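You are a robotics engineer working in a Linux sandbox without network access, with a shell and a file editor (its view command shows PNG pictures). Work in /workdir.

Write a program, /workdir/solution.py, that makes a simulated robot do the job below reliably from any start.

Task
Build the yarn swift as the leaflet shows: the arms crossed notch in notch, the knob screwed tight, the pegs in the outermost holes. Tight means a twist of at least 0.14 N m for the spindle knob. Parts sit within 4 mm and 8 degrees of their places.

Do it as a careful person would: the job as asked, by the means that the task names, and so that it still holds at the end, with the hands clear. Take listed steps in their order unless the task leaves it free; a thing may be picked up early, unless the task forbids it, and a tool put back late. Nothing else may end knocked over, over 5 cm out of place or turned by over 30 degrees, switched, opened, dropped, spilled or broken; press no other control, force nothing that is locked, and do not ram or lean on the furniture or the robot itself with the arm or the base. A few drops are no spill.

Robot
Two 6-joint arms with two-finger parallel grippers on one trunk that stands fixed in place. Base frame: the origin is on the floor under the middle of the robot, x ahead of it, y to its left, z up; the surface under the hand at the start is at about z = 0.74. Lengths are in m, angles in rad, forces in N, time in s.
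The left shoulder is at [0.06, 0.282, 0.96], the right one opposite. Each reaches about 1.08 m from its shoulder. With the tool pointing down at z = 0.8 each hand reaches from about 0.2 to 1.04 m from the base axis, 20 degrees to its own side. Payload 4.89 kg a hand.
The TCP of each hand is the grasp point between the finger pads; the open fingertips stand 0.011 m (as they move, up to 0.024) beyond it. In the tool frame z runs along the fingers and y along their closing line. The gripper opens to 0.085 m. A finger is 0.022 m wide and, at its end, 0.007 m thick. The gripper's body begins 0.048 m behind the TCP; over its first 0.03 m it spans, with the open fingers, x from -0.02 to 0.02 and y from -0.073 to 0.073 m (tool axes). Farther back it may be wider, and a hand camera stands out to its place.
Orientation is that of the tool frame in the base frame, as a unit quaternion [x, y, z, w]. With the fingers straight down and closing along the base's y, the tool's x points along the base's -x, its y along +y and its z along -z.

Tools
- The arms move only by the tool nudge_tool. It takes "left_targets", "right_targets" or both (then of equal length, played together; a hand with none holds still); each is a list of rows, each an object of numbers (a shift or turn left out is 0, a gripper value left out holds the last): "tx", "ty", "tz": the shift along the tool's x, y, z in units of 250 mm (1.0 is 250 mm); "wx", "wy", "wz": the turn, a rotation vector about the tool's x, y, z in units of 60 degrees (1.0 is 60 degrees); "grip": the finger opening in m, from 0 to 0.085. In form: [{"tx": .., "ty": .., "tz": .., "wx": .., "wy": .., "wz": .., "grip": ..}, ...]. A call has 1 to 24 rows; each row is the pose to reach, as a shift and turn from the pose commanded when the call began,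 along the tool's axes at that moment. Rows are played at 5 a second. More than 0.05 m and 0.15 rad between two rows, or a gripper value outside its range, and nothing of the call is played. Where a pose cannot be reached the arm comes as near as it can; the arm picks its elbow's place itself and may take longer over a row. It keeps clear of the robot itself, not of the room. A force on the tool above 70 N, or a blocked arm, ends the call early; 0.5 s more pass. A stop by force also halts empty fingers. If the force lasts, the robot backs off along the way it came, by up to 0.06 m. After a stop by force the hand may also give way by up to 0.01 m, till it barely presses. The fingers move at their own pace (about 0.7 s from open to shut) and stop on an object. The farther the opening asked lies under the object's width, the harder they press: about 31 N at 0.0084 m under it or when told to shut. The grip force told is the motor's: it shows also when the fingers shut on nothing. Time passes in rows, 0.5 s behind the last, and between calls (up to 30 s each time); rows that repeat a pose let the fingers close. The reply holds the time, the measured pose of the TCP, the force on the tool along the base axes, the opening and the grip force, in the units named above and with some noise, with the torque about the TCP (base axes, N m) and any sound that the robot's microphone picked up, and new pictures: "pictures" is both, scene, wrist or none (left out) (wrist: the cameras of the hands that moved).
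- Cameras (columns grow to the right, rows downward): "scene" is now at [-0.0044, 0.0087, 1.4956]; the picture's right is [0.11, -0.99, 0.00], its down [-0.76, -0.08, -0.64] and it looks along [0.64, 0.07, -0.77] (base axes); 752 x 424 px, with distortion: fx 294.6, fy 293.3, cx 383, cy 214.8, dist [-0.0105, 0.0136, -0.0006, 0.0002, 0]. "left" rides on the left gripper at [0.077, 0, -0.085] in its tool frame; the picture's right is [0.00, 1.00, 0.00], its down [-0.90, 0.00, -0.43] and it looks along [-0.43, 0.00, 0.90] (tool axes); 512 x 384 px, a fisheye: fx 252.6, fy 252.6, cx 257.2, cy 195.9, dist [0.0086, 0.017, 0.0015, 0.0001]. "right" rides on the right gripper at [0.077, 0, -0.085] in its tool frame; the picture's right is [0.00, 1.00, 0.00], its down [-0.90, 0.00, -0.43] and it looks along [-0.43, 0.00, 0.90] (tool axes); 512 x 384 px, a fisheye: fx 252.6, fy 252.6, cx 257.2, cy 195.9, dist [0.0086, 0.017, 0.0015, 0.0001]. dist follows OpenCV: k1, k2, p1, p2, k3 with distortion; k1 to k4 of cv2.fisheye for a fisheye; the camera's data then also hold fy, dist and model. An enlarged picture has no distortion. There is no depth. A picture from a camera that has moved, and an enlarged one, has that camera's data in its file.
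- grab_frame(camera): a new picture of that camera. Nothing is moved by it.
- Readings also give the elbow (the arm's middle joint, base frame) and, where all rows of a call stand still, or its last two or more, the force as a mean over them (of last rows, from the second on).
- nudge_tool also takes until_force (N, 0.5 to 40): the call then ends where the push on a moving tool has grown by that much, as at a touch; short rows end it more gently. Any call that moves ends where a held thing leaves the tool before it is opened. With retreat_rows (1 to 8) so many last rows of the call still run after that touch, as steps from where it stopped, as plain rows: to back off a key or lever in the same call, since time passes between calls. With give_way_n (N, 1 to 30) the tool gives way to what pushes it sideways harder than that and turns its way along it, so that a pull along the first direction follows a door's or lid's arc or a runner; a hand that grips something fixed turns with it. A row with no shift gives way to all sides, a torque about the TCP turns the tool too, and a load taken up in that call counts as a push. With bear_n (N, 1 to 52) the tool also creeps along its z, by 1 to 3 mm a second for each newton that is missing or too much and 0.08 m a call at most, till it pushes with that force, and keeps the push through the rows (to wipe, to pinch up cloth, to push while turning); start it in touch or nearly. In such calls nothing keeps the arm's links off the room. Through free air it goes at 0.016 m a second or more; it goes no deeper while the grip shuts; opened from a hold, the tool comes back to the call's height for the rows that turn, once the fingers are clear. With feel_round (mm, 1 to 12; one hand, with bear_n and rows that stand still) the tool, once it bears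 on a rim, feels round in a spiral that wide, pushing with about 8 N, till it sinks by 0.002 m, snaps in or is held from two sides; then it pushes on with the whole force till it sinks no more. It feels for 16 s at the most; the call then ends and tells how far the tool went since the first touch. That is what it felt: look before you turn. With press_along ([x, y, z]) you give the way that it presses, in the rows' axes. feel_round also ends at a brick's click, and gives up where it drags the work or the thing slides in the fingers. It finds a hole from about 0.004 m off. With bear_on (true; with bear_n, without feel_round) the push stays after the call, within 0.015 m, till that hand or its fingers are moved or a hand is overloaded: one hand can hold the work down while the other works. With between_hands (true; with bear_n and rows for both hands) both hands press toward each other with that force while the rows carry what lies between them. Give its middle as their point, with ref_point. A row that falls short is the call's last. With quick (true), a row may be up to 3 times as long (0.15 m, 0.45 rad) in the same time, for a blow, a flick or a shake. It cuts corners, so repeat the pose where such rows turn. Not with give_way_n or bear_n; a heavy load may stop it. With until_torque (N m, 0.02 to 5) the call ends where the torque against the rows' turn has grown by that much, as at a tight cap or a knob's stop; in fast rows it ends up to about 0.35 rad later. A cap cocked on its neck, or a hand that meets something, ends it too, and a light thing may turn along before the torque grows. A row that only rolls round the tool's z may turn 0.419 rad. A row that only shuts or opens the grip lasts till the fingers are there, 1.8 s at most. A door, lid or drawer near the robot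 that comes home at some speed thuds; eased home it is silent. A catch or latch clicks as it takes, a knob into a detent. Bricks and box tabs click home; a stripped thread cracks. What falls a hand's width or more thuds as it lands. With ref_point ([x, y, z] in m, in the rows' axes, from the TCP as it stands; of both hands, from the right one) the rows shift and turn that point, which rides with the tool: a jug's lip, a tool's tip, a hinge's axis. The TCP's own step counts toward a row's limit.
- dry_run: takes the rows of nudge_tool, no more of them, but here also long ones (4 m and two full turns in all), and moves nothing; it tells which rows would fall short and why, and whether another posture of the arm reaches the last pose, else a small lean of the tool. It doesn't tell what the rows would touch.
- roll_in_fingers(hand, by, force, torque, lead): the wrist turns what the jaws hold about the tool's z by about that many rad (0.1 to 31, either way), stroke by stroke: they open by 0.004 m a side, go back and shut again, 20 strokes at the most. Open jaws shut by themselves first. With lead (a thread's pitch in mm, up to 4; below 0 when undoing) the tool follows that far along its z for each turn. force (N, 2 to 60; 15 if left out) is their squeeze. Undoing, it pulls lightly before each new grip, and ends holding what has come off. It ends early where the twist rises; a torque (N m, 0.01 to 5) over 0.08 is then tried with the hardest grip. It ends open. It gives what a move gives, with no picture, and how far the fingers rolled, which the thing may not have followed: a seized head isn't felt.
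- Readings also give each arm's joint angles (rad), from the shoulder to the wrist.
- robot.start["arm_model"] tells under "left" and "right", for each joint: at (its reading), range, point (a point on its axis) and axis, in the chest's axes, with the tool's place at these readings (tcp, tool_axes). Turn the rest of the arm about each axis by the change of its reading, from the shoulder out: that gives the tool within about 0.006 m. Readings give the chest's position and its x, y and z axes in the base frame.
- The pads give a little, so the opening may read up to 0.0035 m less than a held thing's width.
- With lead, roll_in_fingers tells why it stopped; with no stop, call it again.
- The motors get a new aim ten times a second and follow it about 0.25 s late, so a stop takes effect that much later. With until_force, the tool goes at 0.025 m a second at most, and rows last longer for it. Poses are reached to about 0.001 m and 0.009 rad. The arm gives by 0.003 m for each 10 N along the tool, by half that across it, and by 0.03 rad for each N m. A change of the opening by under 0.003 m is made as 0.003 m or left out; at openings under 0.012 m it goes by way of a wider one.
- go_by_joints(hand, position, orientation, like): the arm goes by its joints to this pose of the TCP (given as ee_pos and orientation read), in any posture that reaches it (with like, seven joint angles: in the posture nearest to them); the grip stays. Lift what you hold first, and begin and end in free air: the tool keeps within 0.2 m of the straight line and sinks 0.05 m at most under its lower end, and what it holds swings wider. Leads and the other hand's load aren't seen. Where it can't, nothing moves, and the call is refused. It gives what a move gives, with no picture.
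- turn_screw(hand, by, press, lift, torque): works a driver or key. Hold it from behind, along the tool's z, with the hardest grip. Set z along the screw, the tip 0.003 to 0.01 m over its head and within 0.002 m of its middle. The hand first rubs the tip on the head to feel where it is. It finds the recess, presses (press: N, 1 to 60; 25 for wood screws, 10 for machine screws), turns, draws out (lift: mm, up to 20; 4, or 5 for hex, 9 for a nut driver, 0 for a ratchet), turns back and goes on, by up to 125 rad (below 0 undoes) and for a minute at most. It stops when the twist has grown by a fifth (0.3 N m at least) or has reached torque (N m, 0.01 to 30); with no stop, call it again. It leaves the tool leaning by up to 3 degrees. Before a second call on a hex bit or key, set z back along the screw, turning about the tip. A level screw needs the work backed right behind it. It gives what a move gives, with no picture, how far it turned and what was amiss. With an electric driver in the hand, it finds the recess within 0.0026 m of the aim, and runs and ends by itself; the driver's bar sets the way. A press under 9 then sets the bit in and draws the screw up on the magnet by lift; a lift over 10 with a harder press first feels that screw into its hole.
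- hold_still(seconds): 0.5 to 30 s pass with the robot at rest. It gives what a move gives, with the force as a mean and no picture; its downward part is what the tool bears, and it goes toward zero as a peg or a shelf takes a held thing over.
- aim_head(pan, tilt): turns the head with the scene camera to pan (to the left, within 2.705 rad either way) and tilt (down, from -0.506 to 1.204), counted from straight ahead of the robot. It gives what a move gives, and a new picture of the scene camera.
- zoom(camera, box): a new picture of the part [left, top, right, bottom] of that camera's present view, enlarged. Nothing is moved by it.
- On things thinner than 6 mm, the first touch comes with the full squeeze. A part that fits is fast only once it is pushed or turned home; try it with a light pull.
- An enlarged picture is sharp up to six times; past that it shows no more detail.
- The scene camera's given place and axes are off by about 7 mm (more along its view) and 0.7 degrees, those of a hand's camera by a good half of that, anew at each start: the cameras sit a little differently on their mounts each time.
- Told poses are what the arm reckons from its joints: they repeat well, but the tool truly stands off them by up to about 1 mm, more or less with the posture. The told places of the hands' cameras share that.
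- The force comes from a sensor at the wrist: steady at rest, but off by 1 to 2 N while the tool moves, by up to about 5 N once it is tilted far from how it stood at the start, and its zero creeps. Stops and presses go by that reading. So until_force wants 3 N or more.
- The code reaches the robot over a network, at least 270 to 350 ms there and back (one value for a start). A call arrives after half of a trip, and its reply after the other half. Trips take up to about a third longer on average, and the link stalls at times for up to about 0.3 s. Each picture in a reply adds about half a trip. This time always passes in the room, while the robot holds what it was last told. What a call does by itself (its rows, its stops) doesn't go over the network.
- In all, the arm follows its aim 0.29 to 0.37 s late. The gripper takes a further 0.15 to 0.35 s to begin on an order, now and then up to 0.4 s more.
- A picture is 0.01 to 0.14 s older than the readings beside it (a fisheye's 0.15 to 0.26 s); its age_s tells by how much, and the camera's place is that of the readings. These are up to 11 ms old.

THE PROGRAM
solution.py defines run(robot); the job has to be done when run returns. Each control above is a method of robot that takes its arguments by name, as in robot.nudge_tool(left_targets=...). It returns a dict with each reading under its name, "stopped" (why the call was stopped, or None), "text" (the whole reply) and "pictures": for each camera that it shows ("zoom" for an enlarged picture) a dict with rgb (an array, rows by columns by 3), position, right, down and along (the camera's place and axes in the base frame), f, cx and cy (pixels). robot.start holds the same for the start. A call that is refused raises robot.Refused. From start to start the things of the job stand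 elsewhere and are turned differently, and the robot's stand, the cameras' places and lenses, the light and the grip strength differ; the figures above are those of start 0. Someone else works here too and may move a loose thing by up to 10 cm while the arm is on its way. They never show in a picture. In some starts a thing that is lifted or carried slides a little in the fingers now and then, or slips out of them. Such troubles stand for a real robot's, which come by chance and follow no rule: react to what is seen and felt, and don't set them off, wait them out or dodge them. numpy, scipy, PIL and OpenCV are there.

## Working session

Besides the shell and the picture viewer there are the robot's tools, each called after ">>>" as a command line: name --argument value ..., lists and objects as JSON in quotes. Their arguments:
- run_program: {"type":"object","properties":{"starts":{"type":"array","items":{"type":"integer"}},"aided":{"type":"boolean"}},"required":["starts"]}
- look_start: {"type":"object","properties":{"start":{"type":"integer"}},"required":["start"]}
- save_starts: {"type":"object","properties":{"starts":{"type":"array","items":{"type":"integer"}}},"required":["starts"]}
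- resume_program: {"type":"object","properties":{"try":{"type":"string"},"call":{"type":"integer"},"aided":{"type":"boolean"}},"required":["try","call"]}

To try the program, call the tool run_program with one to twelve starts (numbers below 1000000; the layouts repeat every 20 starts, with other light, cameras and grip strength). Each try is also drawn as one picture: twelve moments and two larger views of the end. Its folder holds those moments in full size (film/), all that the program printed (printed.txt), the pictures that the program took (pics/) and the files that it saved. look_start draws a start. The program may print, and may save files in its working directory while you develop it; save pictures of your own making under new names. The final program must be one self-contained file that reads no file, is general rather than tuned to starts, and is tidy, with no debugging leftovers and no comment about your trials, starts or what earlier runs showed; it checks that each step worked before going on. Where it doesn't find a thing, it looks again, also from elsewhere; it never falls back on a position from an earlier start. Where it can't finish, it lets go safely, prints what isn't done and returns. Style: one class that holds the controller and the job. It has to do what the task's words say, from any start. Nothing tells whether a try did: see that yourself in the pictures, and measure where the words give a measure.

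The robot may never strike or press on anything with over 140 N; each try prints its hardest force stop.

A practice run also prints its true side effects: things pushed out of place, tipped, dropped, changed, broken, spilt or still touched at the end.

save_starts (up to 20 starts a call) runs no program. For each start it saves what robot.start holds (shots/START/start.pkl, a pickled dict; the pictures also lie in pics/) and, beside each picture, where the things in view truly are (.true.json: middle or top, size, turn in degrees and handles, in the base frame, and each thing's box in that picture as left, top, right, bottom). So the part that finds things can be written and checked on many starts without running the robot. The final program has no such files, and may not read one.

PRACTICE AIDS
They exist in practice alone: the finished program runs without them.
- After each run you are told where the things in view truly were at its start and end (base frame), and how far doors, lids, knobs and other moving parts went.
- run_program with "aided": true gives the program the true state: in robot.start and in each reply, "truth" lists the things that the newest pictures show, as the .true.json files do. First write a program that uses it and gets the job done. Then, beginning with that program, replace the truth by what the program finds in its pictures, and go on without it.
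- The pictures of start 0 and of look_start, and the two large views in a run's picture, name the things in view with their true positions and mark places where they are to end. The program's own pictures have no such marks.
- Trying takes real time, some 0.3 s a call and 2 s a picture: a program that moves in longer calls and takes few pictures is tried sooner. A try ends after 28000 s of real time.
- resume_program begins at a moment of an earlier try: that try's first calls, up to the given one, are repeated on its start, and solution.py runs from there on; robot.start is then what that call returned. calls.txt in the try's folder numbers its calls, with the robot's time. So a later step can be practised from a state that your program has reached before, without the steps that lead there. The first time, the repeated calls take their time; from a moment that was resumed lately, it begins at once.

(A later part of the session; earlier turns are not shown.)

View /workdir/tmp/m.png

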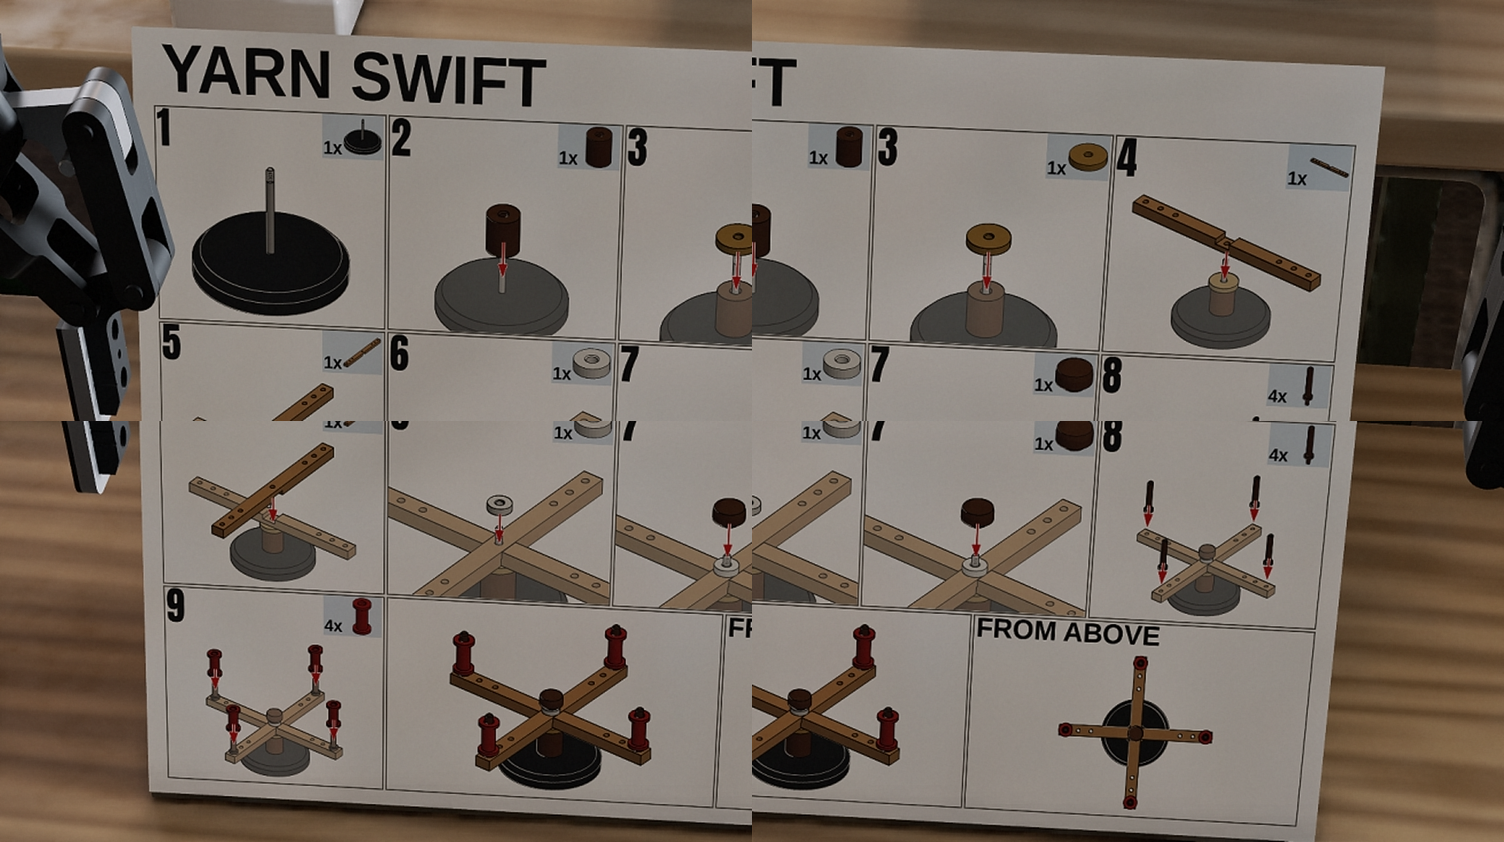

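View /workdir/tmp/m2.png

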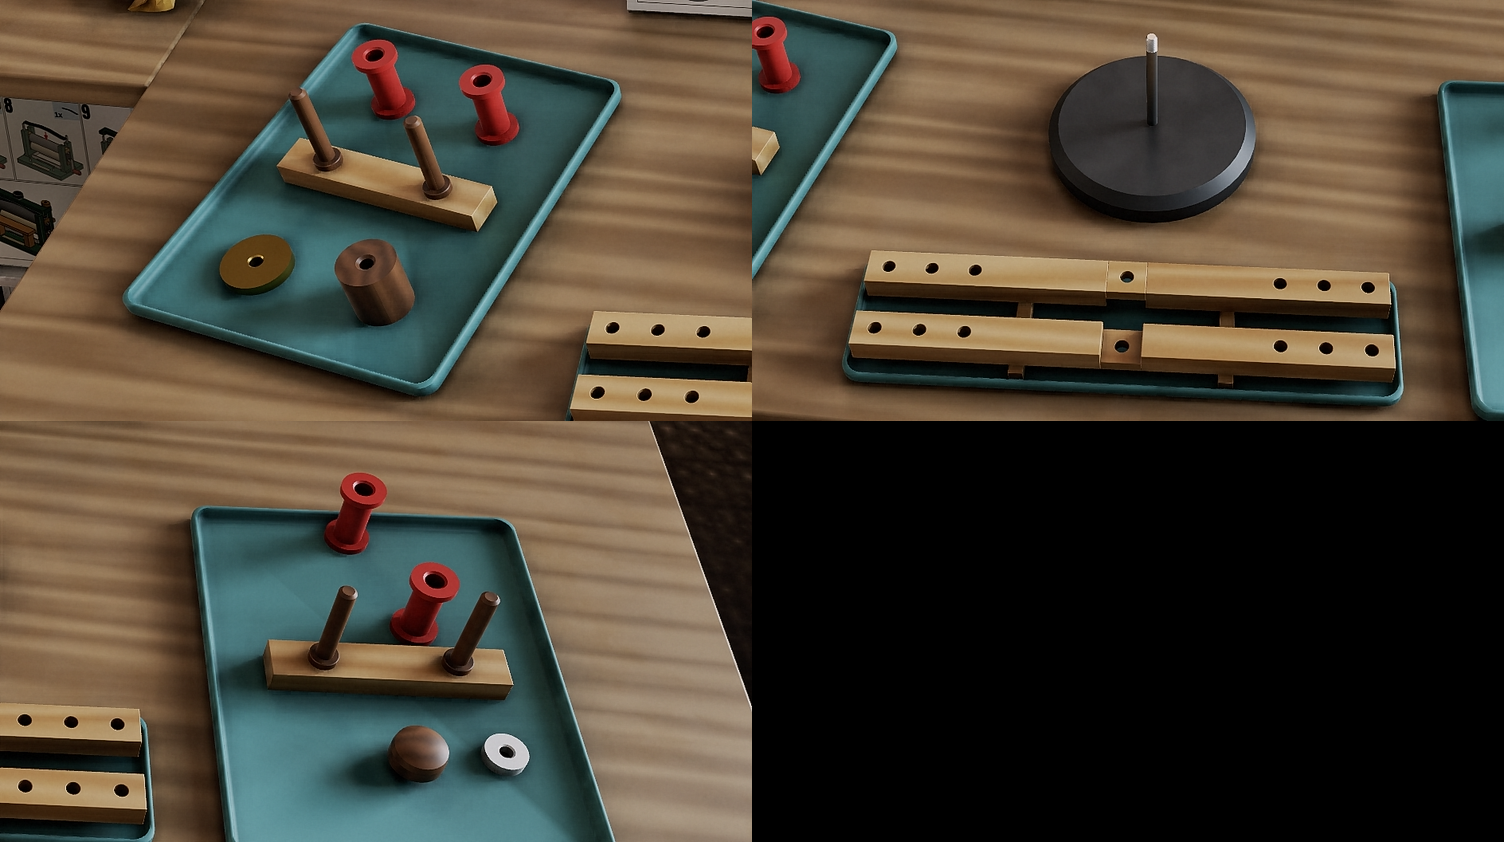

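```bash
cd /workdir; python3 - <<'EOF'
from PIL import Image
import json, os
for g in range(2):
    M=Image.new('RGB',(3*600,4*300))
    for k in range(10):
        s=g*10+k
        im=Image.open(f'shots/{s}/pics/000_scene.png').crop((170,90,570,290)).resize((600,300),Image.LANCZOS)
        M.paste(im,((k%3)*600,(k//3)*300))
    M.save(f'tmp/all{g}.png')
import pickle
for s in range(20):
    d=pickle.load(open(f'shots/{s}/start.pkl','rb'))
    print(s, d['left_ee_pos'], d['right_ee_pos'], d['left_orientation'], d['right_orientation'], d['chest position'], d['head pan, tilt'], d['pictures']['scene']['position'], round(d['pictures']['scene']['f']), d['pictures']['left']['f'], d['pictures']['right']['f'])
for s in range(20):
    f=f'shots/{s}/pics/000_scene.true.json'
    if not os.path.exists(f): continue
    T=json.load(open(f))['things']
    print(s, '; '.join(f"{t['name'].split()[-1]} {t['centre'][0]:.3f},{t['centre'][1]:.3f},{t['foot_top_z'][0]:.3f}"+(f" y{t['yaw']:.0f} t{t['tilt']}" if 'arm' in t['name'] or 'tray' in t['name'] else '') for t in T))
EOF
```

```text
0 [0.6131, 0.2864, 1.0827] [0.5405, -0.1482, 1.1156] [-0.001, 1.0, 0.0, 0.0] [0.0, 1.0, 0.0, 0.0] [0.0001, 0.0002, 0.9602] [0.106, 0.876] [-0.0044  0.0087  1.4956] 295 252.6 252.6
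1 [0.5105, 0.2307, 1.0926] [0.5309, -0.1793, 1.1068] [0.0, 1.0, 0.0, 0.001] [0.0, 1.0, 0.0, 0.0] [-0.0, 0.0, 0.96] [-0.037, 0.963] [-0.0096 -0.0028  1.4886] 287 252.6 252.6
2 [0.662, 0.3846, 1.0428] [0.5518, -0.0984, 1.1219] [0.0, 1.0, 0.0, 0.0] [0.0, 1.0, 0.0, 0.0] [-0.0, 0.0001, 0.9601] [0.131, 0.904] [-0.0063  0.0106  1.4934] 274 252.6 252.6
3 [0.6574, 0.3771, 1.0581] [0.5294, -0.1829, 1.0386] [-0.002, 1.0, 0.0, 0.001] [0.0, 1.0, 0.0, 0.0] [-0.0001, -0.0001, 0.9601] [0.176, 0.885] [-0.0057  0.0142  1.4949] 263 252.6 252.6
4 [0.5709, 0.2856, 1.0961] [0.5348, -0.1685, 1.1024] [0.0, 1.0, 0.0, 0.001] [0.0, 1.0, 0.0, 0.0] [0.0, 0.0001, 0.96] [0.176, 0.929] [-0.0084  0.0137  1.4914] 351 252.6 252.6
5 [0.5679, 0.2064, 1.1085] [0.6658, -0.3409, 1.0714] [0.0, 1.0, -0.001, 0.0] [-0.001, 1.0, 0.0, 0.0] [0.0001, -0.0001, 0.9601] [0.0, 0.925] [-0.007  -0.      1.4916] 312 252.6 252.6
6 [0.6033, 0.2238, 1.038] [0.6534, -0.3272, 1.1174] [0.001, 1.0, -0.002, 0.0] [0.0, 1.0, 0.0, 0.0] [0.0001, 0.0, 0.96] [-0.103, 0.878] [-0.0045 -0.0084  1.4955] 345 252.6 252.6
7 [0.5518, 0.0979, 1.1128] [0.5703, -0.3662, 1.1015] [0.0, 1.0, 0.0, 0.0] [-0.001, 1.0, -0.002, 0.001] [0.0001, -0.0, 0.9599] [-0.168, 0.906] [-0.0069 -0.0134  1.4932] 335 252.6 252.6
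8 [0.4744, 0.2988, 1.1438] [0.6136, -0.2556, 1.1244] [-0.001, 1.0, 0.001, 0.0] [0.0, 1.0, 0.0, 0.0] [0.0001, -0.0001, 0.9602] [0.091, 0.808] [-5.0000e-04  7.8000e-03  1.5012e+00] 276 252.6 252.6
9 [0.5321, 0.176, 1.1224] [0.5209, -0.2073, 1.0827] [0.0, 1.0, 0.0, 0.0] [0.0, 1.0, 0.0, -0.001] [-0.0, -0.0, 0.96] [0.063, 0.824] [-1.1000e-03  5.3000e-03  1.4999e+00] 351 252.6 252.6
10 [0.6183, 0.2726, 1.1099] [0.5366, -0.1619, 1.1133] [0.0, 1.0, 0.0, 0.0] [0.0, 1.0, 0.0, 0.0] [-0.0001, 0.0, 0.9599] [0.054, 0.873] [-0.0039  0.0044  1.4958] 294 252.6 252.6
11 [0.5429, 0.2898, 1.1203] [0.552, -0.0972, 1.1168] [0.0, 1.0, 0.0, 0.0] [0.0, 1.0, 0.0, 0.0] [-0.0, -0.0001, 0.9598] [0.209, 0.948] [-0.0101  0.0162  1.4898] 319 252.6 252.6
12 [0.5211, 0.2068, 1.0664] [0.5342, -0.1692, 1.0697] [0.0, 1.0, 0.0, 0.0] [0.0, 1.0, 0.0, 0.0] [0.0001, -0.0, 0.9601] [-0.052, 0.915] [-0.0064 -0.0042  1.4924] 307 252.6 252.6
13 [0.5466, 0.1241, 1.1093] [0.5114, -0.2291, 1.1257] [0.0, 1.0, 0.0, 0.0] [0.0, 1.0, 0.0, 0.001] [-0.0001, -0.0, 0.9599] [-0.065, 0.881] [-0.0045 -0.0052  1.4951] 264 252.6 252.6
14 [0.6138, 0.3964, 1.0617] [0.55, -0.1079, 1.0494] [0.0, 1.0, 0.0, 0.0] [0.0, 1.0, 0.0, 0.0] [0.0, -0.0, 0.9599] [0.194, 0.932] [-0.0088  0.0151  1.4911] 333 252.6 252.6
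15 [0.5215, 0.2047, 1.0494] [0.5118, -0.2291, 1.1312] [0.001, 1.0, 0.0, 0.0] [0.0, 1.0, 0.0, 0.0] [-0.0001, -0.0001, 0.9599] [-0.042, 0.951] [-0.0088 -0.0033  1.4895] 343 252.6 252.6
16 [0.5289, 0.185, 1.0742] [0.5557, -0.263, 1.0493] [0.0, 1.0, 0.0, 0.0] [0.0, 1.0, 0.0, 0.001] [0.0001, 0.0001, 0.9599] [0.065, 0.888] [-0.0049  0.0052  1.4946] 265 252.6 252.6
17 [0.5247, 0.1966, 1.082] [0.525, -0.1962, 1.0583] [0.0, 1.0, 0.0, 0.0] [0.0, 1.0, 0.001, 0.0] [0.0, 0.0003, 0.9599] [-0.021, 0.838] [-0.0018 -0.0018  1.4988] 285 252.6 252.6
18 [0.535, 0.1684, 1.1218] [0.6362, -0.3905, 1.1065] [0.0, 1.0, 0.0, 0.0] [0.001, 1.0, -0.001, -0.001] [-0.0, -0.0001, 0.96] [-0.119, 0.899] [-0.0059 -0.0096  1.4937] 319 252.6 252.6
19 [0.5355, 0.1647, 1.1431] [0.546, -0.2817, 1.1336] [-0.001, 1.0, 0.0, -0.002] [0.001, 1.0, 0.0, 0.0] [0.0001, 0.0, 0.9601] [-0.108, 0.894] [-0.0055 -0.0087  1.4942] 285 252.6 252.6
0 foot 0.660,0.088,0.740; column 0.521,0.422,0.745; ring 0.541,0.520,0.745; collar 0.537,-0.332,0.745; arm 0.459,0.085,0.753 y-87 t0; arm 0.509,0.088,0.753 y-87 t180; peg 0.628,0.498,0.747; roller 0.707,0.482,0.745; peg 0.611,0.410,0.747; roller 0.689,0.394,0.745; peg 0.593,-0.216,0.747; roller 0.724,-0.249,0.745; peg 0.598,-0.306,0.747; roller 0.641,-0.287,0.745; knob 0.526,-0.272,0.745; tray 0.619,0.454,0.740 y-101 t0
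1 foot 0.560,-0.012,0.740; column 0.412,0.295,0.745; ring 0.413,0.395,0.745; collar 0.536,-0.307,0.745; arm 0.361,-0.012,0.753 y-94 t0; arm 0.410,-0.016,0.753 y-94 t180; peg 0.503,0.389,0.747; roller 0.583,0.388,0.745; peg 0.502,0.299,0.747; roller 0.582,0.298,0.745; peg 0.494,-0.314,0.747; roller 0.619,-0.343,0.745; peg 0.499,-0.404,0.747; roller 0.551,-0.393,0.745; knob 0.548,-0.453,0.745; tray 0.503,0.344,0.740 y-91 t0
2 foot 0.610,0.088,0.740; column 0.462,0.407,0.745; ring 0.463,0.507,0.745; collar 0.431,-0.214,0.745; arm 0.418,0.088,0.753 y-94 t0; arm 0.468,0.085,0.753 y-94 t180; peg 0.553,0.502,0.747; roller 0.633,0.501,0.745; peg 0.552,0.412,0.747; roller 0.632,0.411,0.745; peg 0.550,-0.197,0.747; roller 0.503,-0.243,0.745; peg 0.550,-0.287,0.747; roller 0.525,-0.342,0.745; knob 0.432,-0.271,0.745; tray 0.553,0.457,0.740 y-90 t0
4 foot 0.610,0.088,0.740; column 0.473,0.423,0.745; ring 0.481,0.523,0.745; collar 0.425,-0.271,0.745; arm 0.420,0.087,0.753 y-88 t0; arm 0.470,0.089,0.753 y-88 t180; peg 0.571,0.511,0.747; roller 0.650,0.504,0.745; peg 0.563,0.421,0.747; roller 0.643,0.415,0.745; peg 0.543,-0.210,0.747; roller 0.480,-0.225,0.745; peg 0.547,-0.300,0.747; roller 0.671,-0.288,0.745; knob 0.481,-0.331,0.745; tray 0.545,-0.255,0.740 y-87 t0
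5 foot 0.610,-0.062,0.740; column 0.480,0.246,0.745; ring 0.476,0.346,0.745; collar 0.426,-0.386,0.745; arm 0.421,-0.058,0.753 y-90 t0; arm 0.471,-0.058,0.753 y-90 t180; peg 0.566,0.345,0.747; roller 0.646,0.349,0.745; peg 0.570,0.255,0.747; roller 0.650,0.259,0.745; peg 0.550,-0.347,0.747; roller 0.679,-0.397,0.745; peg 0.550,-0.437,0.747; roller 0.600,-0.382,0.745; knob 0.667,-0.468,0.745; tray 0.550,-0.392,0.740 y-90 t0
6 foot 0.660,-0.062,0.740; column 0.501,0.262,0.745; ring 0.502,0.362,0.745; collar 0.538,-0.386,0.745; arm 0.462,-0.057,0.753 y-91 t0; arm 0.512,-0.058,0.753 y-91 t180; peg 0.592,0.357,0.747; roller 0.672,0.357,0.745; peg 0.591,0.267,0.747; roller 0.671,0.267,0.745; peg 0.600,-0.347,0.747; roller 0.509,-0.321,0.745; peg 0.600,-0.437,0.747; roller 0.654,-0.400,0.745; knob 0.535,-0.489,0.745; tray 0.592,0.312,0.740 y-90 t0
7 foot 0.610,-0.112,0.740; column 0.459,0.181,0.745; ring 0.453,0.281,0.745; collar 0.505,-0.516,0.745; arm 0.420,-0.111,0.753 y-92 t0; arm 0.470,-0.112,0.753 y-92 t180; peg 0.543,0.281,0.747; roller 0.623,0.286,0.745; peg 0.548,0.191,0.747; roller 0.628,0.196,0.745; peg 0.543,-0.409,0.747; roller 0.465,-0.438,0.745; peg 0.547,-0.499,0.747; roller 0.440,-0.385,0.745; knob 0.452,-0.553,0.745; tray 0.545,-0.454,0.740 y-87 t0
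8 foot 0.760,0.038,0.740; column 0.643,0.333,0.745; ring 0.637,0.432,0.745; collar 0.626,-0.196,0.745; arm 0.557,0.035,0.753 y-88 t0; arm 0.607,0.037,0.753 y-88 t180; peg 0.727,0.433,0.747; roller 0.807,0.439,0.745; peg 0.733,0.344,0.747; roller 0.813,0.349,0.745; peg 0.700,-0.247,0.747; roller 0.799,-0.291,0.745; peg 0.700,-0.337,0.747; roller 0.669,-0.294,0.745; knob 0.604,-0.323,0.745; tray 0.700,-0.292,0.740 y-90 t0
9 foot 0.760,-0.012,0.740; column 0.625,0.307,0.745; ring 0.621,0.407,0.745; collar 0.645,-0.329,0.745; arm 0.561,-0.009,0.753 y-93 t0; arm 0.611,-0.012,0.753 y-93 t180; peg 0.712,0.405,0.747; roller 0.791,0.408,0.745; peg 0.715,0.316,0.747; roller 0.795,0.319,0.745; peg 0.700,-0.297,0.747; roller 0.762,-0.433,0.745; peg 0.700,-0.387,0.747; roller 0.805,-0.371,0.745; knob 0.574,-0.328,0.745; tray 0.586,-0.010,0.740 y-93 t0
10 foot 0.660,0.038,0.740; column 0.528,0.357,0.745; ring 0.539,0.457,0.745; collar 0.474,-0.335,0.745; arm 0.460,0.038,0.753 y-90 t0; arm 0.510,0.038,0.753 y-90 t180; peg 0.628,0.442,0.747; roller 0.707,0.433,0.745; peg 0.618,0.353,0.747; roller 0.698,0.344,0.745; peg 0.599,-0.292,0.747; roller 0.549,-0.279,0.745; peg 0.603,-0.382,0.747; roller 0.717,-0.358,0.745; knob 0.549,-0.359,0.745; tray 0.623,0.397,0.740 y-96 t0
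11 foot 0.610,0.088,0.740; column 0.488,0.392,0.745; ring 0.469,0.490,0.745; collar 0.632,-0.335,0.745; arm 0.410,0.088,0.753 y-90 t0; arm 0.460,0.088,0.753 y-90 t180; peg 0.558,0.502,0.747; roller 0.636,0.518,0.745; peg 0.576,0.414,0.747; roller 0.654,0.430,0.745; peg 0.550,-0.197,0.747; roller 0.676,-0.219,0.745; peg 0.550,-0.287,0.747; roller 0.607,-0.265,0.745; knob 0.440,-0.254,0.745; tray 0.550,-0.242,0.740 y-90 t0
12 foot 0.610,-0.012,0.740; column 0.490,0.298,0.745; ring 0.484,0.398,0.745; collar 0.428,-0.275,0.745; arm 0.417,-0.010,0.753 y-92 t0; arm 0.467,-0.012,0.753 y-92 t180; peg 0.574,0.399,0.747; roller 0.654,0.404,0.745; peg 0.579,0.309,0.747; roller 0.659,0.314,0.745; peg 0.550,-0.297,0.747; roller 0.622,-0.320,0.745; peg 0.550,-0.387,0.747; roller 0.664,-0.397,0.745; knob 0.577,-0.435,0.745; tray 0.577,0.354,0.740 y-86 t0
13 foot 0.660,-0.062,0.740; column 0.523,0.242,0.745; ring 0.529,0.342,0.745; collar 0.470,-0.399,0.745; arm 0.450,-0.069,0.753 y-89 t0; arm 0.500,-0.068,0.753 y-89 t180; peg 0.619,0.331,0.747; roller 0.699,0.326,0.745; peg 0.613,0.241,0.747; roller 0.693,0.236,0.745; peg 0.582,-0.356,0.747; roller 0.525,-0.335,0.745; peg 0.586,-0.446,0.747; roller 0.471,-0.309,0.745; knob 0.641,-0.394,0.745; tray 0.616,0.286,0.740 y-94 t0
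14 foot 0.610,0.088,0.740; column 0.465,0.395,0.745; ring 0.462,0.495,0.745; collar 0.475,-0.161,0.745; arm 0.410,0.088,0.753 y-90 t0; arm 0.460,0.088,0.753 y-90 t180; peg 0.552,0.492,0.747; roller 0.632,0.494,0.745; peg 0.555,0.402,0.747; roller 0.635,0.404,0.745; peg 0.550,-0.197,0.747; roller 0.448,-0.278,0.745; peg 0.550,-0.287,0.747; roller 0.680,-0.294,0.745; knob 0.466,-0.337,0.745; tray 0.554,0.447,0.740 y-89 t0
15 foot 0.560,-0.012,0.740; column 0.404,0.268,0.745; ring 0.404,0.368,0.745; collar 0.410,-0.253,0.745; arm 0.369,-0.012,0.753 y-92 t0; arm 0.419,-0.013,0.753 y-92 t180; peg 0.494,0.363,0.747; roller 0.574,0.364,0.745; peg 0.494,0.273,0.747; roller 0.574,0.274,0.745; peg 0.500,-0.297,0.747; roller 0.525,-0.204,0.740; peg 0.500,-0.387,0.747; roller 0.619,-0.363,0.745; knob 0.382,-0.423,0.745; tray 0.494,0.318,0.740 y-90 t0
17 foot 0.710,-0.012,0.740; column 0.594,0.297,0.745; ring 0.583,0.396,0.745; collar 0.557,-0.335,0.745; arm 0.510,-0.012,0.753 y-90 t0; arm 0.560,-0.012,0.753 y-90 t180; peg 0.673,0.401,0.747; roller 0.753,0.410,0.745; peg 0.683,0.312,0.747; roller 0.763,0.321,0.745; peg 0.651,-0.326,0.747; roller 0.741,-0.351,0.745; peg 0.649,-0.416,0.747; roller 0.640,-0.273,0.745; knob 0.713,-0.426,0.745; tray 0.535,-0.012,0.740 y-90 t0
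```

View /workdir/tmp/all0.png

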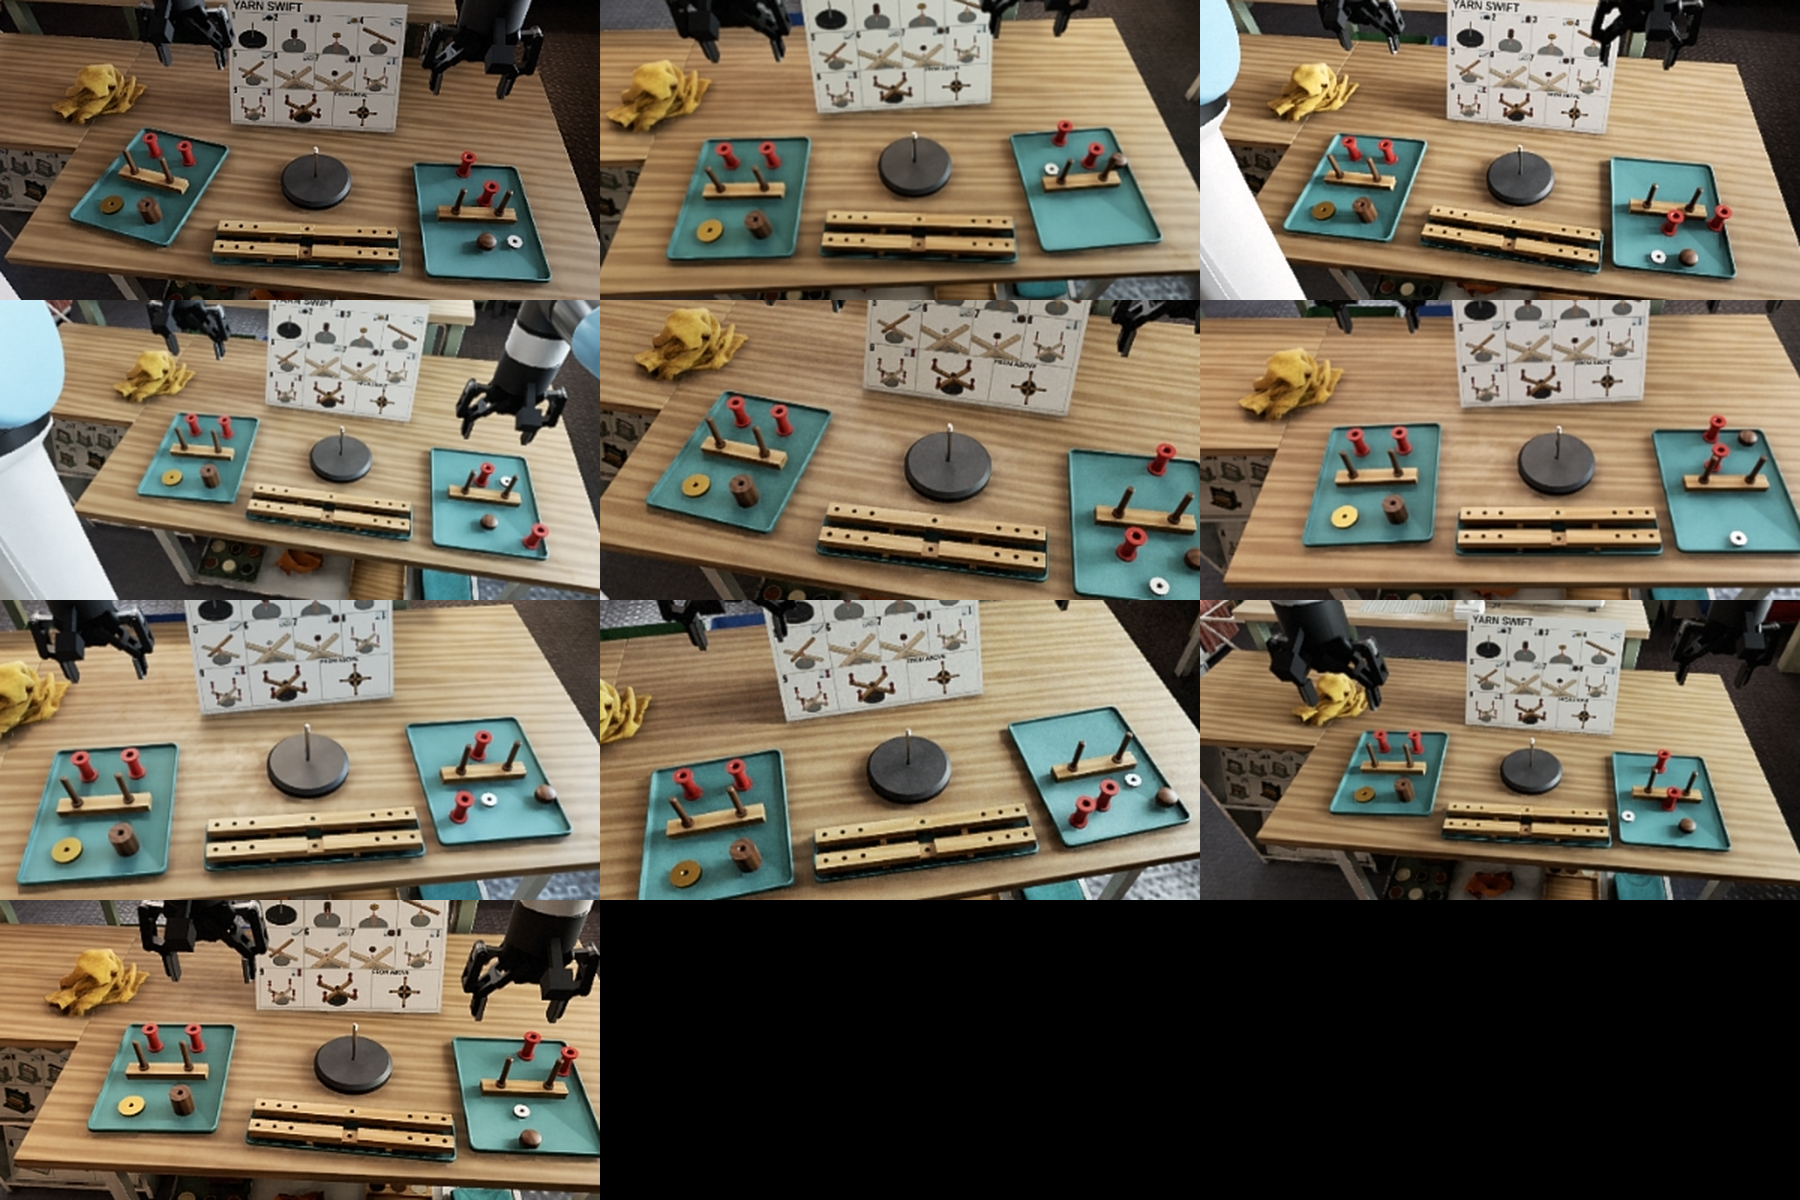

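View /workdir/tmp/all1.png

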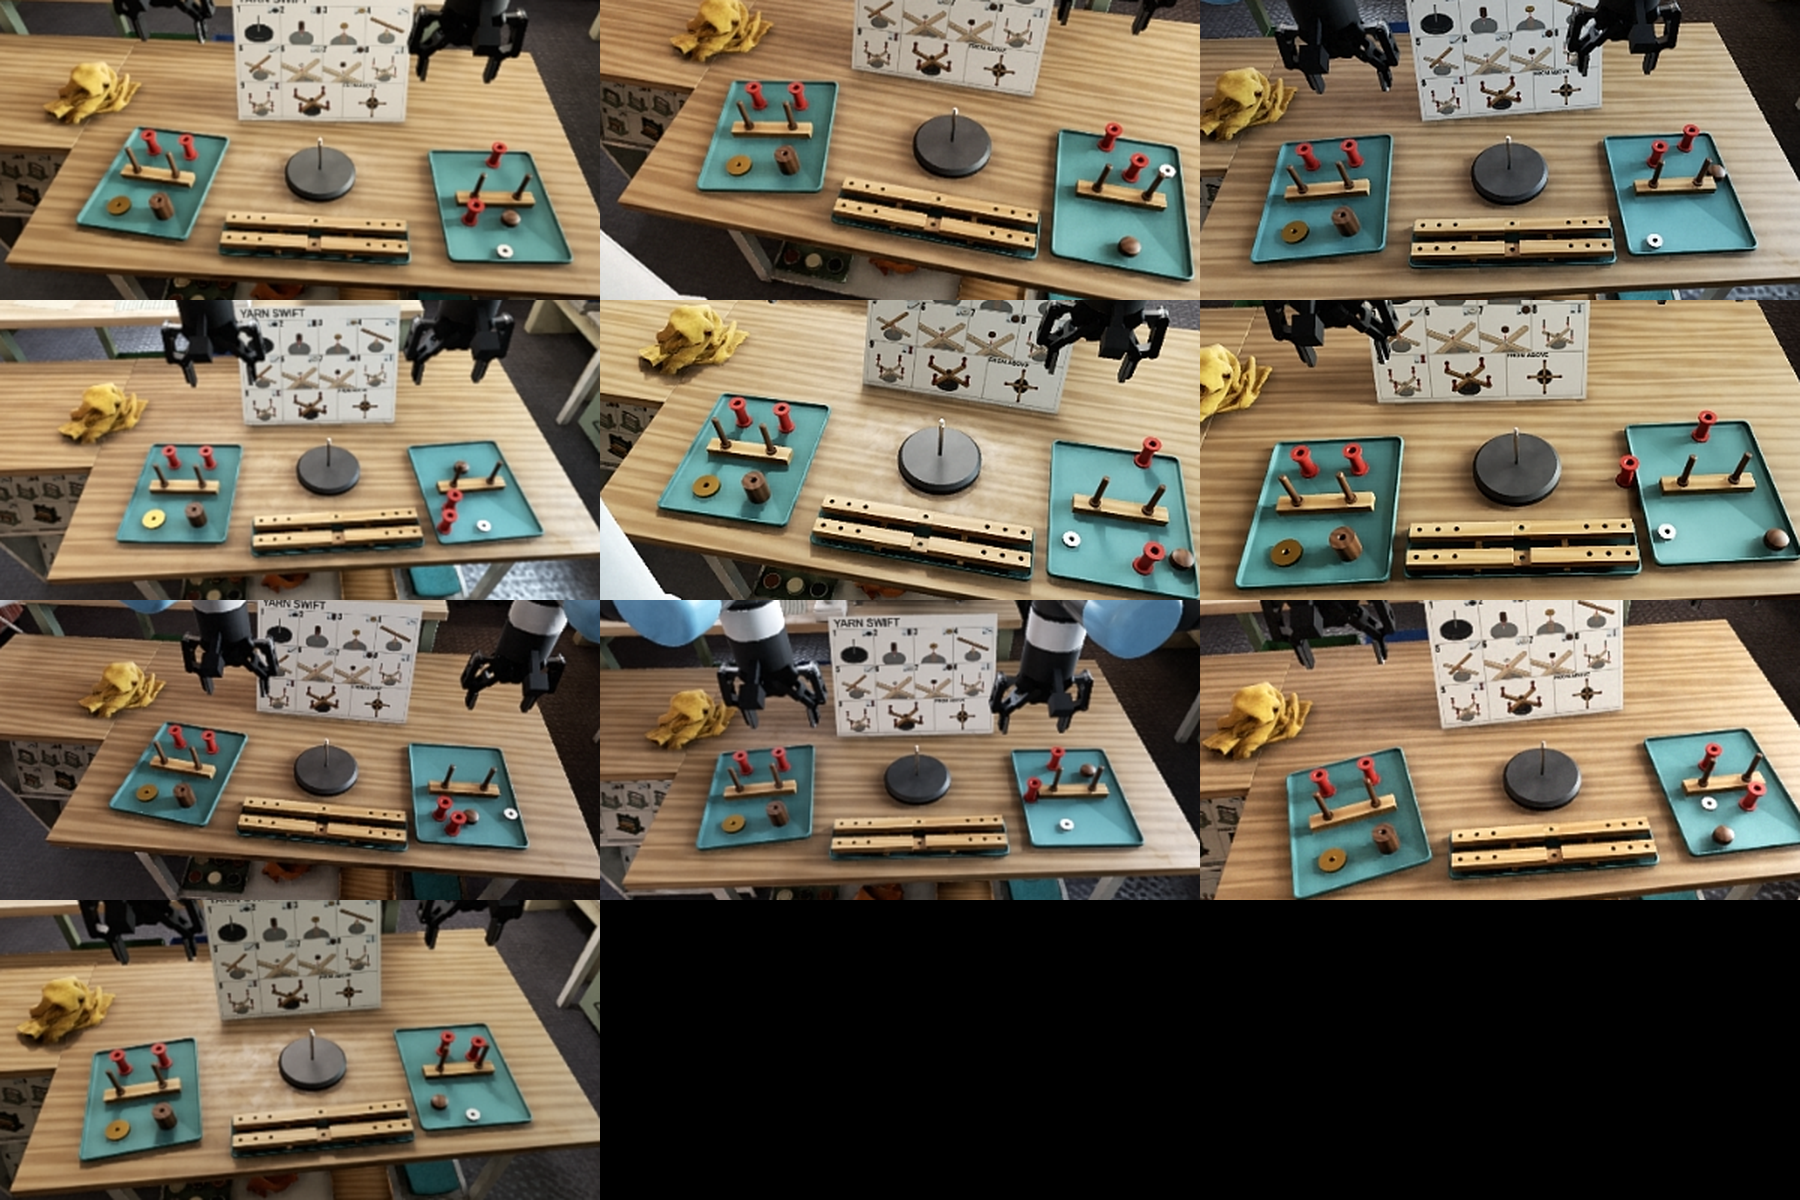

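```bash
cd /workdir; cat > devlib.py <<'EOF'
import numpy as np, pickle, time
from scipy.spatial.transform import Rotation as Rot
R0=np.diag([-1.,1,-1])
def down(yaw=0,tilt=0,side=0):
    return Rot.from_euler('z',yaw,degrees=True).as_matrix()@Rot.from_euler('yx',[tilt,side],degrees=True).as_matrix()@R0
def project(pic,P):
    A=np.array([pic['right'],pic['down'],pic['along']])
    q=(np.atleast_2d(P)-pic['position'])@A.T
    if pic.get('model')=='fisheye':
        r=np.hypot(q[:,0],q[:,1]); th=np.arctan2(r,q[:,2]); k=pic['dist']
        d=th*(1+k[0]*th**2+k[1]*th**4+k[2]*th**6+k[3]*th**8)/np.maximum(r,1e-9)
    else: d=1/q[:,2]
    return np.c_[pic['f']*q[:,0]*d+pic['cx'],pic.get('fy',pic['f'])*q[:,1]*d+pic['cy']]
class Dev:
    def __init__(s,robot):
        s.r=robot; s.last=robot.start; s.log=[]; s.cams=dict(robot.start['pictures'])
        s.cmd={h:s.pose(h) for h in('left','right')}
    def pose(s,h):
        return np.array(s.last[h+'_ee_pos']),Rot.from_quat(s.last[h+'_orientation']).as_matrix()
    def take(s,r,tag=''):
        if 'left_ee_pos' in r or 'right_ee_pos' in r: s.last={**s.last,**r}
        return r
    def move(s,h,p=None,R=None,grip=None,step=0.04,hold=0,say=True,**kw):
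        p0,Ra=s.cmd[h]
        p=p0 if p is None else np.array(p,float); R=Ra if R is None else R
        d=Ra.T@(p-p0); w=Rot.from_matrix(Ra.T@R).as_rotvec()
        n=max(1,int(np.ceil(max(np.linalg.norm(d)/step,np.linalg.norm(w)/0.14))))
        if n+hold>24:
            s.move(h,(p0+p)/2,Ra@Rot.from_rotvec(w/2).as_matrix(),grip,step,say=False)
            return s.move(h,p,R,grip,step,hold,say,**kw)
        rows=[]
        for i in list(range(1,n+1))+[n]*hold:
            row=dict(zip(('tx','ty','tz','wx','wy','wz'),map(float,np.r_[d*i/n/0.25,w*i/n/(np.pi/3)])))
            if grip is not None: row['grip']=grip
            rows.append(row)
        t=time.time()
        r=s.take(s.r.nudge_tool(**{h+'_targets':rows},**kw))
        s.cmd[h]=(p,R)
        pm,Rm=s.pose(h)
        if r['stopped'] or 'bear_n' in kw or 'give_way_n' in kw: s.cmd[h]=(pm,Rm)
        if say: print(h,'t',r['time_s'],'to',p.round(4),'err mm',((pm-p)*1e3).round(2),'mrad',(Rot.from_matrix(Rm@R.T).as_rotvec()*1e3).round(1),'F',r[h+'_ft_force'],'T',r[h+'_torque'],'w',r[h+'_gripper_width'],r[h+'_grasp_force'],'stop',r['stopped'],'real %.1f'%(time.time()-t))
        return r
    def snap(s,h,tag,at=None,half=None):
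        t=time.time()
        if at is None:
            r=s.take(s.r.grab_frame(camera=h)); pic=r['pictures'][h]
        else:
            if h=='scene': base=s.cams[h]
            else:
                p,R=s.pose(h)
                base=dict(s.cams[h],position=p+R@[0.077,0,-0.085],right=R@[0,1,0],down=R@[-0.9032,0,-0.4293],along=R@[-0.4293,0,0.9032])
            u,v=project(base,at)[0]
            box=[int(max(0,u-half)),int(max(0,v-half*.75)),int(min(base['rgb'].shape[1],u+half)),int(min(base['rgb'].shape[0],v+half*.75))]
            r=s.take(s.r.zoom(camera=h,box=box)); pic=r['pictures']['zoom']
        s.log.append(dict(tag=tag,hand=h,pic=pic,read={k:v for k,v in s.last.items() if k not in('pictures','arm_model','text')},keys=list(r.keys())))
        print('snap',len(s.log)-1,tag,'real %.1f'%(time.time()-t))
        return pic
    def save(s): pickle.dump(s.log,open('log.pkl','wb'))
EOF
cat > solution.py <<'EOF'
import sys; sys.path.insert(0,'/workdir')
from devlib import *
def run(robot):
    d=Dev(robot)
    T=robot.start['truth']
    def get(n): return [np.array(t['centre']) for t in T if n in t['name']]
    foot=get('foot')[0]; arm=(get('arm')[0]+get('arm')[1])/2
    r=d.move('right',[0.5,-0.4,1.05]); print(r['text']); print(r.keys())
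    for i,(yaw,tilt,side,z,dx,dy) in enumerate([(0,0,0,0.95,0,0),(60,0,0,.95,0,0),(120,0,0,.95,0,0),(-60,0,0,.95,0,0),(-120,0,0,.95,0,0),(0,20,0,.92,0,0),(0,-20,0,.92,0,0),(0,0,0,.88,0,0.1),(0,0,0,.88,0,-0.1)]):
        if i in(3,5): d.move('left',R=down(0))
        d.move('left',[arm[0]+dx,arm[1]+dy,z],down(yaw,tilt,side),hold=1)
        d.snap('left','cal%d'%i)
    print(d.log[-1]['keys'])
    d.move('left',[arm[0],arm[1],0.81],down(0)); d.snap('left','armc'); d.snap('left','armc',arm,110)
    d.move('left',[arm[0],arm[1]+0.14,0.81],down(0)); d.snap('left','arme',arm+[0,0.14,0],110)
    d.move('left',[arm[0],arm[1],0.9],down(0))
    for yaw in (0,90):
        d.move('left',[foot[0],foot[1],0.885],down(yaw)); d.snap('left','foot'); d.snap('left','spindle',[foot[0],foot[1],0.84],45); d.snap('left','foot',[foot[0],foot[1],0.78],130)
    for n,z in(('column',0.82),('ring',0.80),('peg',0.86),('roller',0.86)):
        c=get(n)[0]
        d.move('left',[d.cmd['left'][0][0],d.cmd['left'][0][1],0.9])
        d.move('left',[c[0],c[1],0.9],down(0))
        d.move('left',[c[0],c[1],z]); d.snap('left',n); d.snap('left',n,c,75)
    d.move('left',[0.5,0.45,1.0])
    for n,z in(('collar',0.80),('knob',0.80)):
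        c=get(n)[0]
        d.move('right',[c[0],c[1],0.9],down(0))
        d.move('right',[c[0],c[1],z]); d.snap('right',n); d.snap('right',n,c,65)
        d.move('right',[c[0],c[1],0.9],down(0))
    d.save()
EOF
```

```text
(no output)
```

>>> run_program --starts '[0]' --aided true

```text
start 0: the program ran to its end; ended at 88 s after 66 calls; force stops 0; side effects: none; picture: runs/003_start0/film.png
truly, at the start (base frame, m): swift foot middle [0.66, 0.088, 0.797], turned -90.0 degrees; spindle column middle [0.521, 0.422, 0.767], turned -101.0 degrees; thrust ring middle [0.541, 0.52, 0.749], turned -101.0 degrees; nylon collar middle [0.537, -0.332, 0.749], turned -180.0 degrees; swift arm middle [0.459, 0.085, 0.762], turned -87.0 degrees; swift arm middle [0.509, 0.088, 0.762], turned -87.0 degrees; swift peg middle [0.628, 0.498, 0.791], turned -101.0 degrees; yarn roller middle [0.707, 0.482, 0.772], turned -101.0 degrees; swift peg middle [0.611, 0.41, 0.791], turned -101.0 degrees; yarn roller middle [0.689, 0.394, 0.772], turned -101.0 degrees; swift peg middle [0.593, -0.216, 0.791], turned -87.0 degrees; yarn roller middle [0.724, -0.249, 0.772], turned 9.0 degrees; swift peg middle [0.598, -0.306, 0.791], turned -87.0 degrees; yarn roller middle [0.641, -0.287, 0.772], turned -86.0 degrees; spindle knob middle [0.526, -0.272, 0.757], turned -40.0 degrees; spindle parts tray middle [0.619, 0.454, 0.751], turned -101.0 degrees
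truly, at the end (base frame, m): swift foot middle [0.66, 0.088, 0.797], turned -90.0 degrees; spindle column middle [0.521, 0.422, 0.767], turned -101.0 degrees; thrust ring middle [0.541, 0.52, 0.749], turned -101.0 degrees; nylon collar middle [0.537, -0.332, 0.749], turned -180.0 degrees; swift arm middle [0.459, 0.085, 0.762], turned -87.0 degrees; swift arm middle [0.509, 0.088, 0.762], turned -87.0 degrees; swift peg middle [0.628, 0.498, 0.791], turned -101.0 degrees; yarn roller middle [0.707, 0.482, 0.772], turned -101.0 degrees; swift peg middle [0.611, 0.41, 0.791], turned -101.0 degrees; yarn roller middle [0.689, 0.394, 0.772], turned -101.0 degrees; swift peg middle [0.593, -0.216, 0.791], turned -87.0 degrees; yarn roller middle [0.724, -0.249, 0.772], turned 9.0 degrees; swift peg middle [0.598, -0.306, 0.791], turned -87.0 degrees; yarn roller middle [0.641, -0.287, 0.772], turned -86.0 degrees; spindle knob middle [0.526, -0.272, 0.757], turned -40.0 degrees; swift peg tray middle [0.595, -0.261, 0.751], turned -87.0 degrees
 None real 1.2
left t 61.2 to [0.541 0.52  0.9  ] err mm [ 0.   0.4 -0.4] mrad [-4.  0.  0.] F [-0.4, -0.3, 0.1] T [0.04, -0.07, 0.01] w 0.0852 0.1 stop None real 1.0
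left t 62.8 to [0.541 0.52  0.8  ] err mm [ 0.4  0.4 -0.6] mrad [-2.  2.  0.] F [-0.1, 0.0, -0.2] T [0.0, -0.02, 0.03] w 0.0852 0.0 stop None real 1.6
snap 20 ring real 0.8
snap 21 ring real 0.8
left t 65.2 to [0.541 0.52  0.9  ] err mm [0.  0.5 0.1] mrad [ 0. -2.  0.] F [-0.3, -0.2, 0.1] T [0.04, -0.04, 0.0] w 0.0852 0.0 stop None real 1.3
left t 66.8 to [0.628 0.498 0.9  ] err mm [ 0.3 -0.6  0. ] mrad [0. 4. 0.] F [-0.2, 0.1, 0.1] T [-0.03, -0.03, 0.01] w 0.0852 0.0 stop None real 1.2
left t 68.2 to [0.628 0.498 0.86 ] err mm [ 0.3 -0.2  0. ] mrad [-2.  0.  0.] F [-0.2, -0.4, 0.4] T [0.04, -0.03, 0.0] w 0.0852 0.1 stop None real 1.3
snap 22 peg real 0.8
snap 23 peg real 0.8
left t 70.5 to [0.628 0.498 0.9  ] err mm [-0.3 -0.5 -0.5] mrad [-2.  0.  0.] F [0.0, -0.5, -0.2] T [0.08, 0.0, 0.0] w 0.0852 0.1 stop None real 1.2
left t 72.0 to [0.707 0.482 0.9  ] err mm [ 0.  -0.4  0. ] mrad [0. 2. 0.] F [-0.5, -0.1, 0.2] T [0.01, -0.07, 0.02] w 0.0852 0.1 stop None real 1.1
left t 73.4 to [0.707 0.482 0.86 ] err mm [ 0.1 -0.7  0. ] mrad [-2.  0.  0.] F [-0.1, -0.2, 0.4] T [0.03, -0.01, 0.01] w 0.0852 0.1 stop None real 1.3
snap 24 roller real 0.8
snap 25 roller real 0.8
left t 76.7 to [0.5  0.45 1.  ] err mm [ 0.   0.5 -0.1] mrad [ 0. -4.  0.] F [-0.2, -0.2, 0.3] T [0.03, -0.01, 0.0] w 0.0852 0.0 stop None real 2.2
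right t 78.7 to [ 0.537 -0.332  0.9  ] err mm [-0.6  0.7 -0.3] mrad [-2.  2.  0.] F [0.0, 0.0, 0.2] T [-0.01, 0.0, 0.0] w 0.0852 0.1 stop None real 1.6
right t 80.2 to [ 0.537 -0.332  0.8  ] err mm [-0.2 -0.3  0. ] mrad [0. 2. 0.] F [-0.4, 0.0, 0.0] T [-0.02, -0.04, 0.01] w 0.0852 0.1 stop None real 1.4
snap 26 collar real 0.9
snap 27 collar real 0.8
right t 82.7 to [ 0.537 -0.332  0.9  ] err mm [-0.5 -0.4 -0.2] mrad [0. 0. 0.] F [0.5, -0.2, -0.2] T [0.02, 0.09, 0.01] w 0.0852 0.1 stop None real 1.3
right t 84.1 to [ 0.526 -0.272  0.9  ] err mm [ 0.1  0.3 -0.1] mrad [-2.  0.  0.] F [0.0, 0.0, 0.2] T [0.02, 0.01, 0.02] w 0.0852 0.0 stop None real 1.0
right t 85.7 to [ 0.526 -0.272  0.8  ] err mm [ 0.  -0.1 -0.5] mrad [0. 2. 0.] F [0.0, 0.0, 0.6] T [0.0, 0.0, 0.03] w 0.0852 0.0 stop None real 1.4
snap 28 knob real 0.8
snap 29 knob real 0.8
right t 88.1 to [ 0.526 -0.272  0.9  ] err mm [-0.3  0.1  0.1] mrad [0. 0. 0.] F [0.2, 0.3, 0.1] T [-0.06, 0.05, -0.01] w 0.0852 0.0 stop None real 1.2
```

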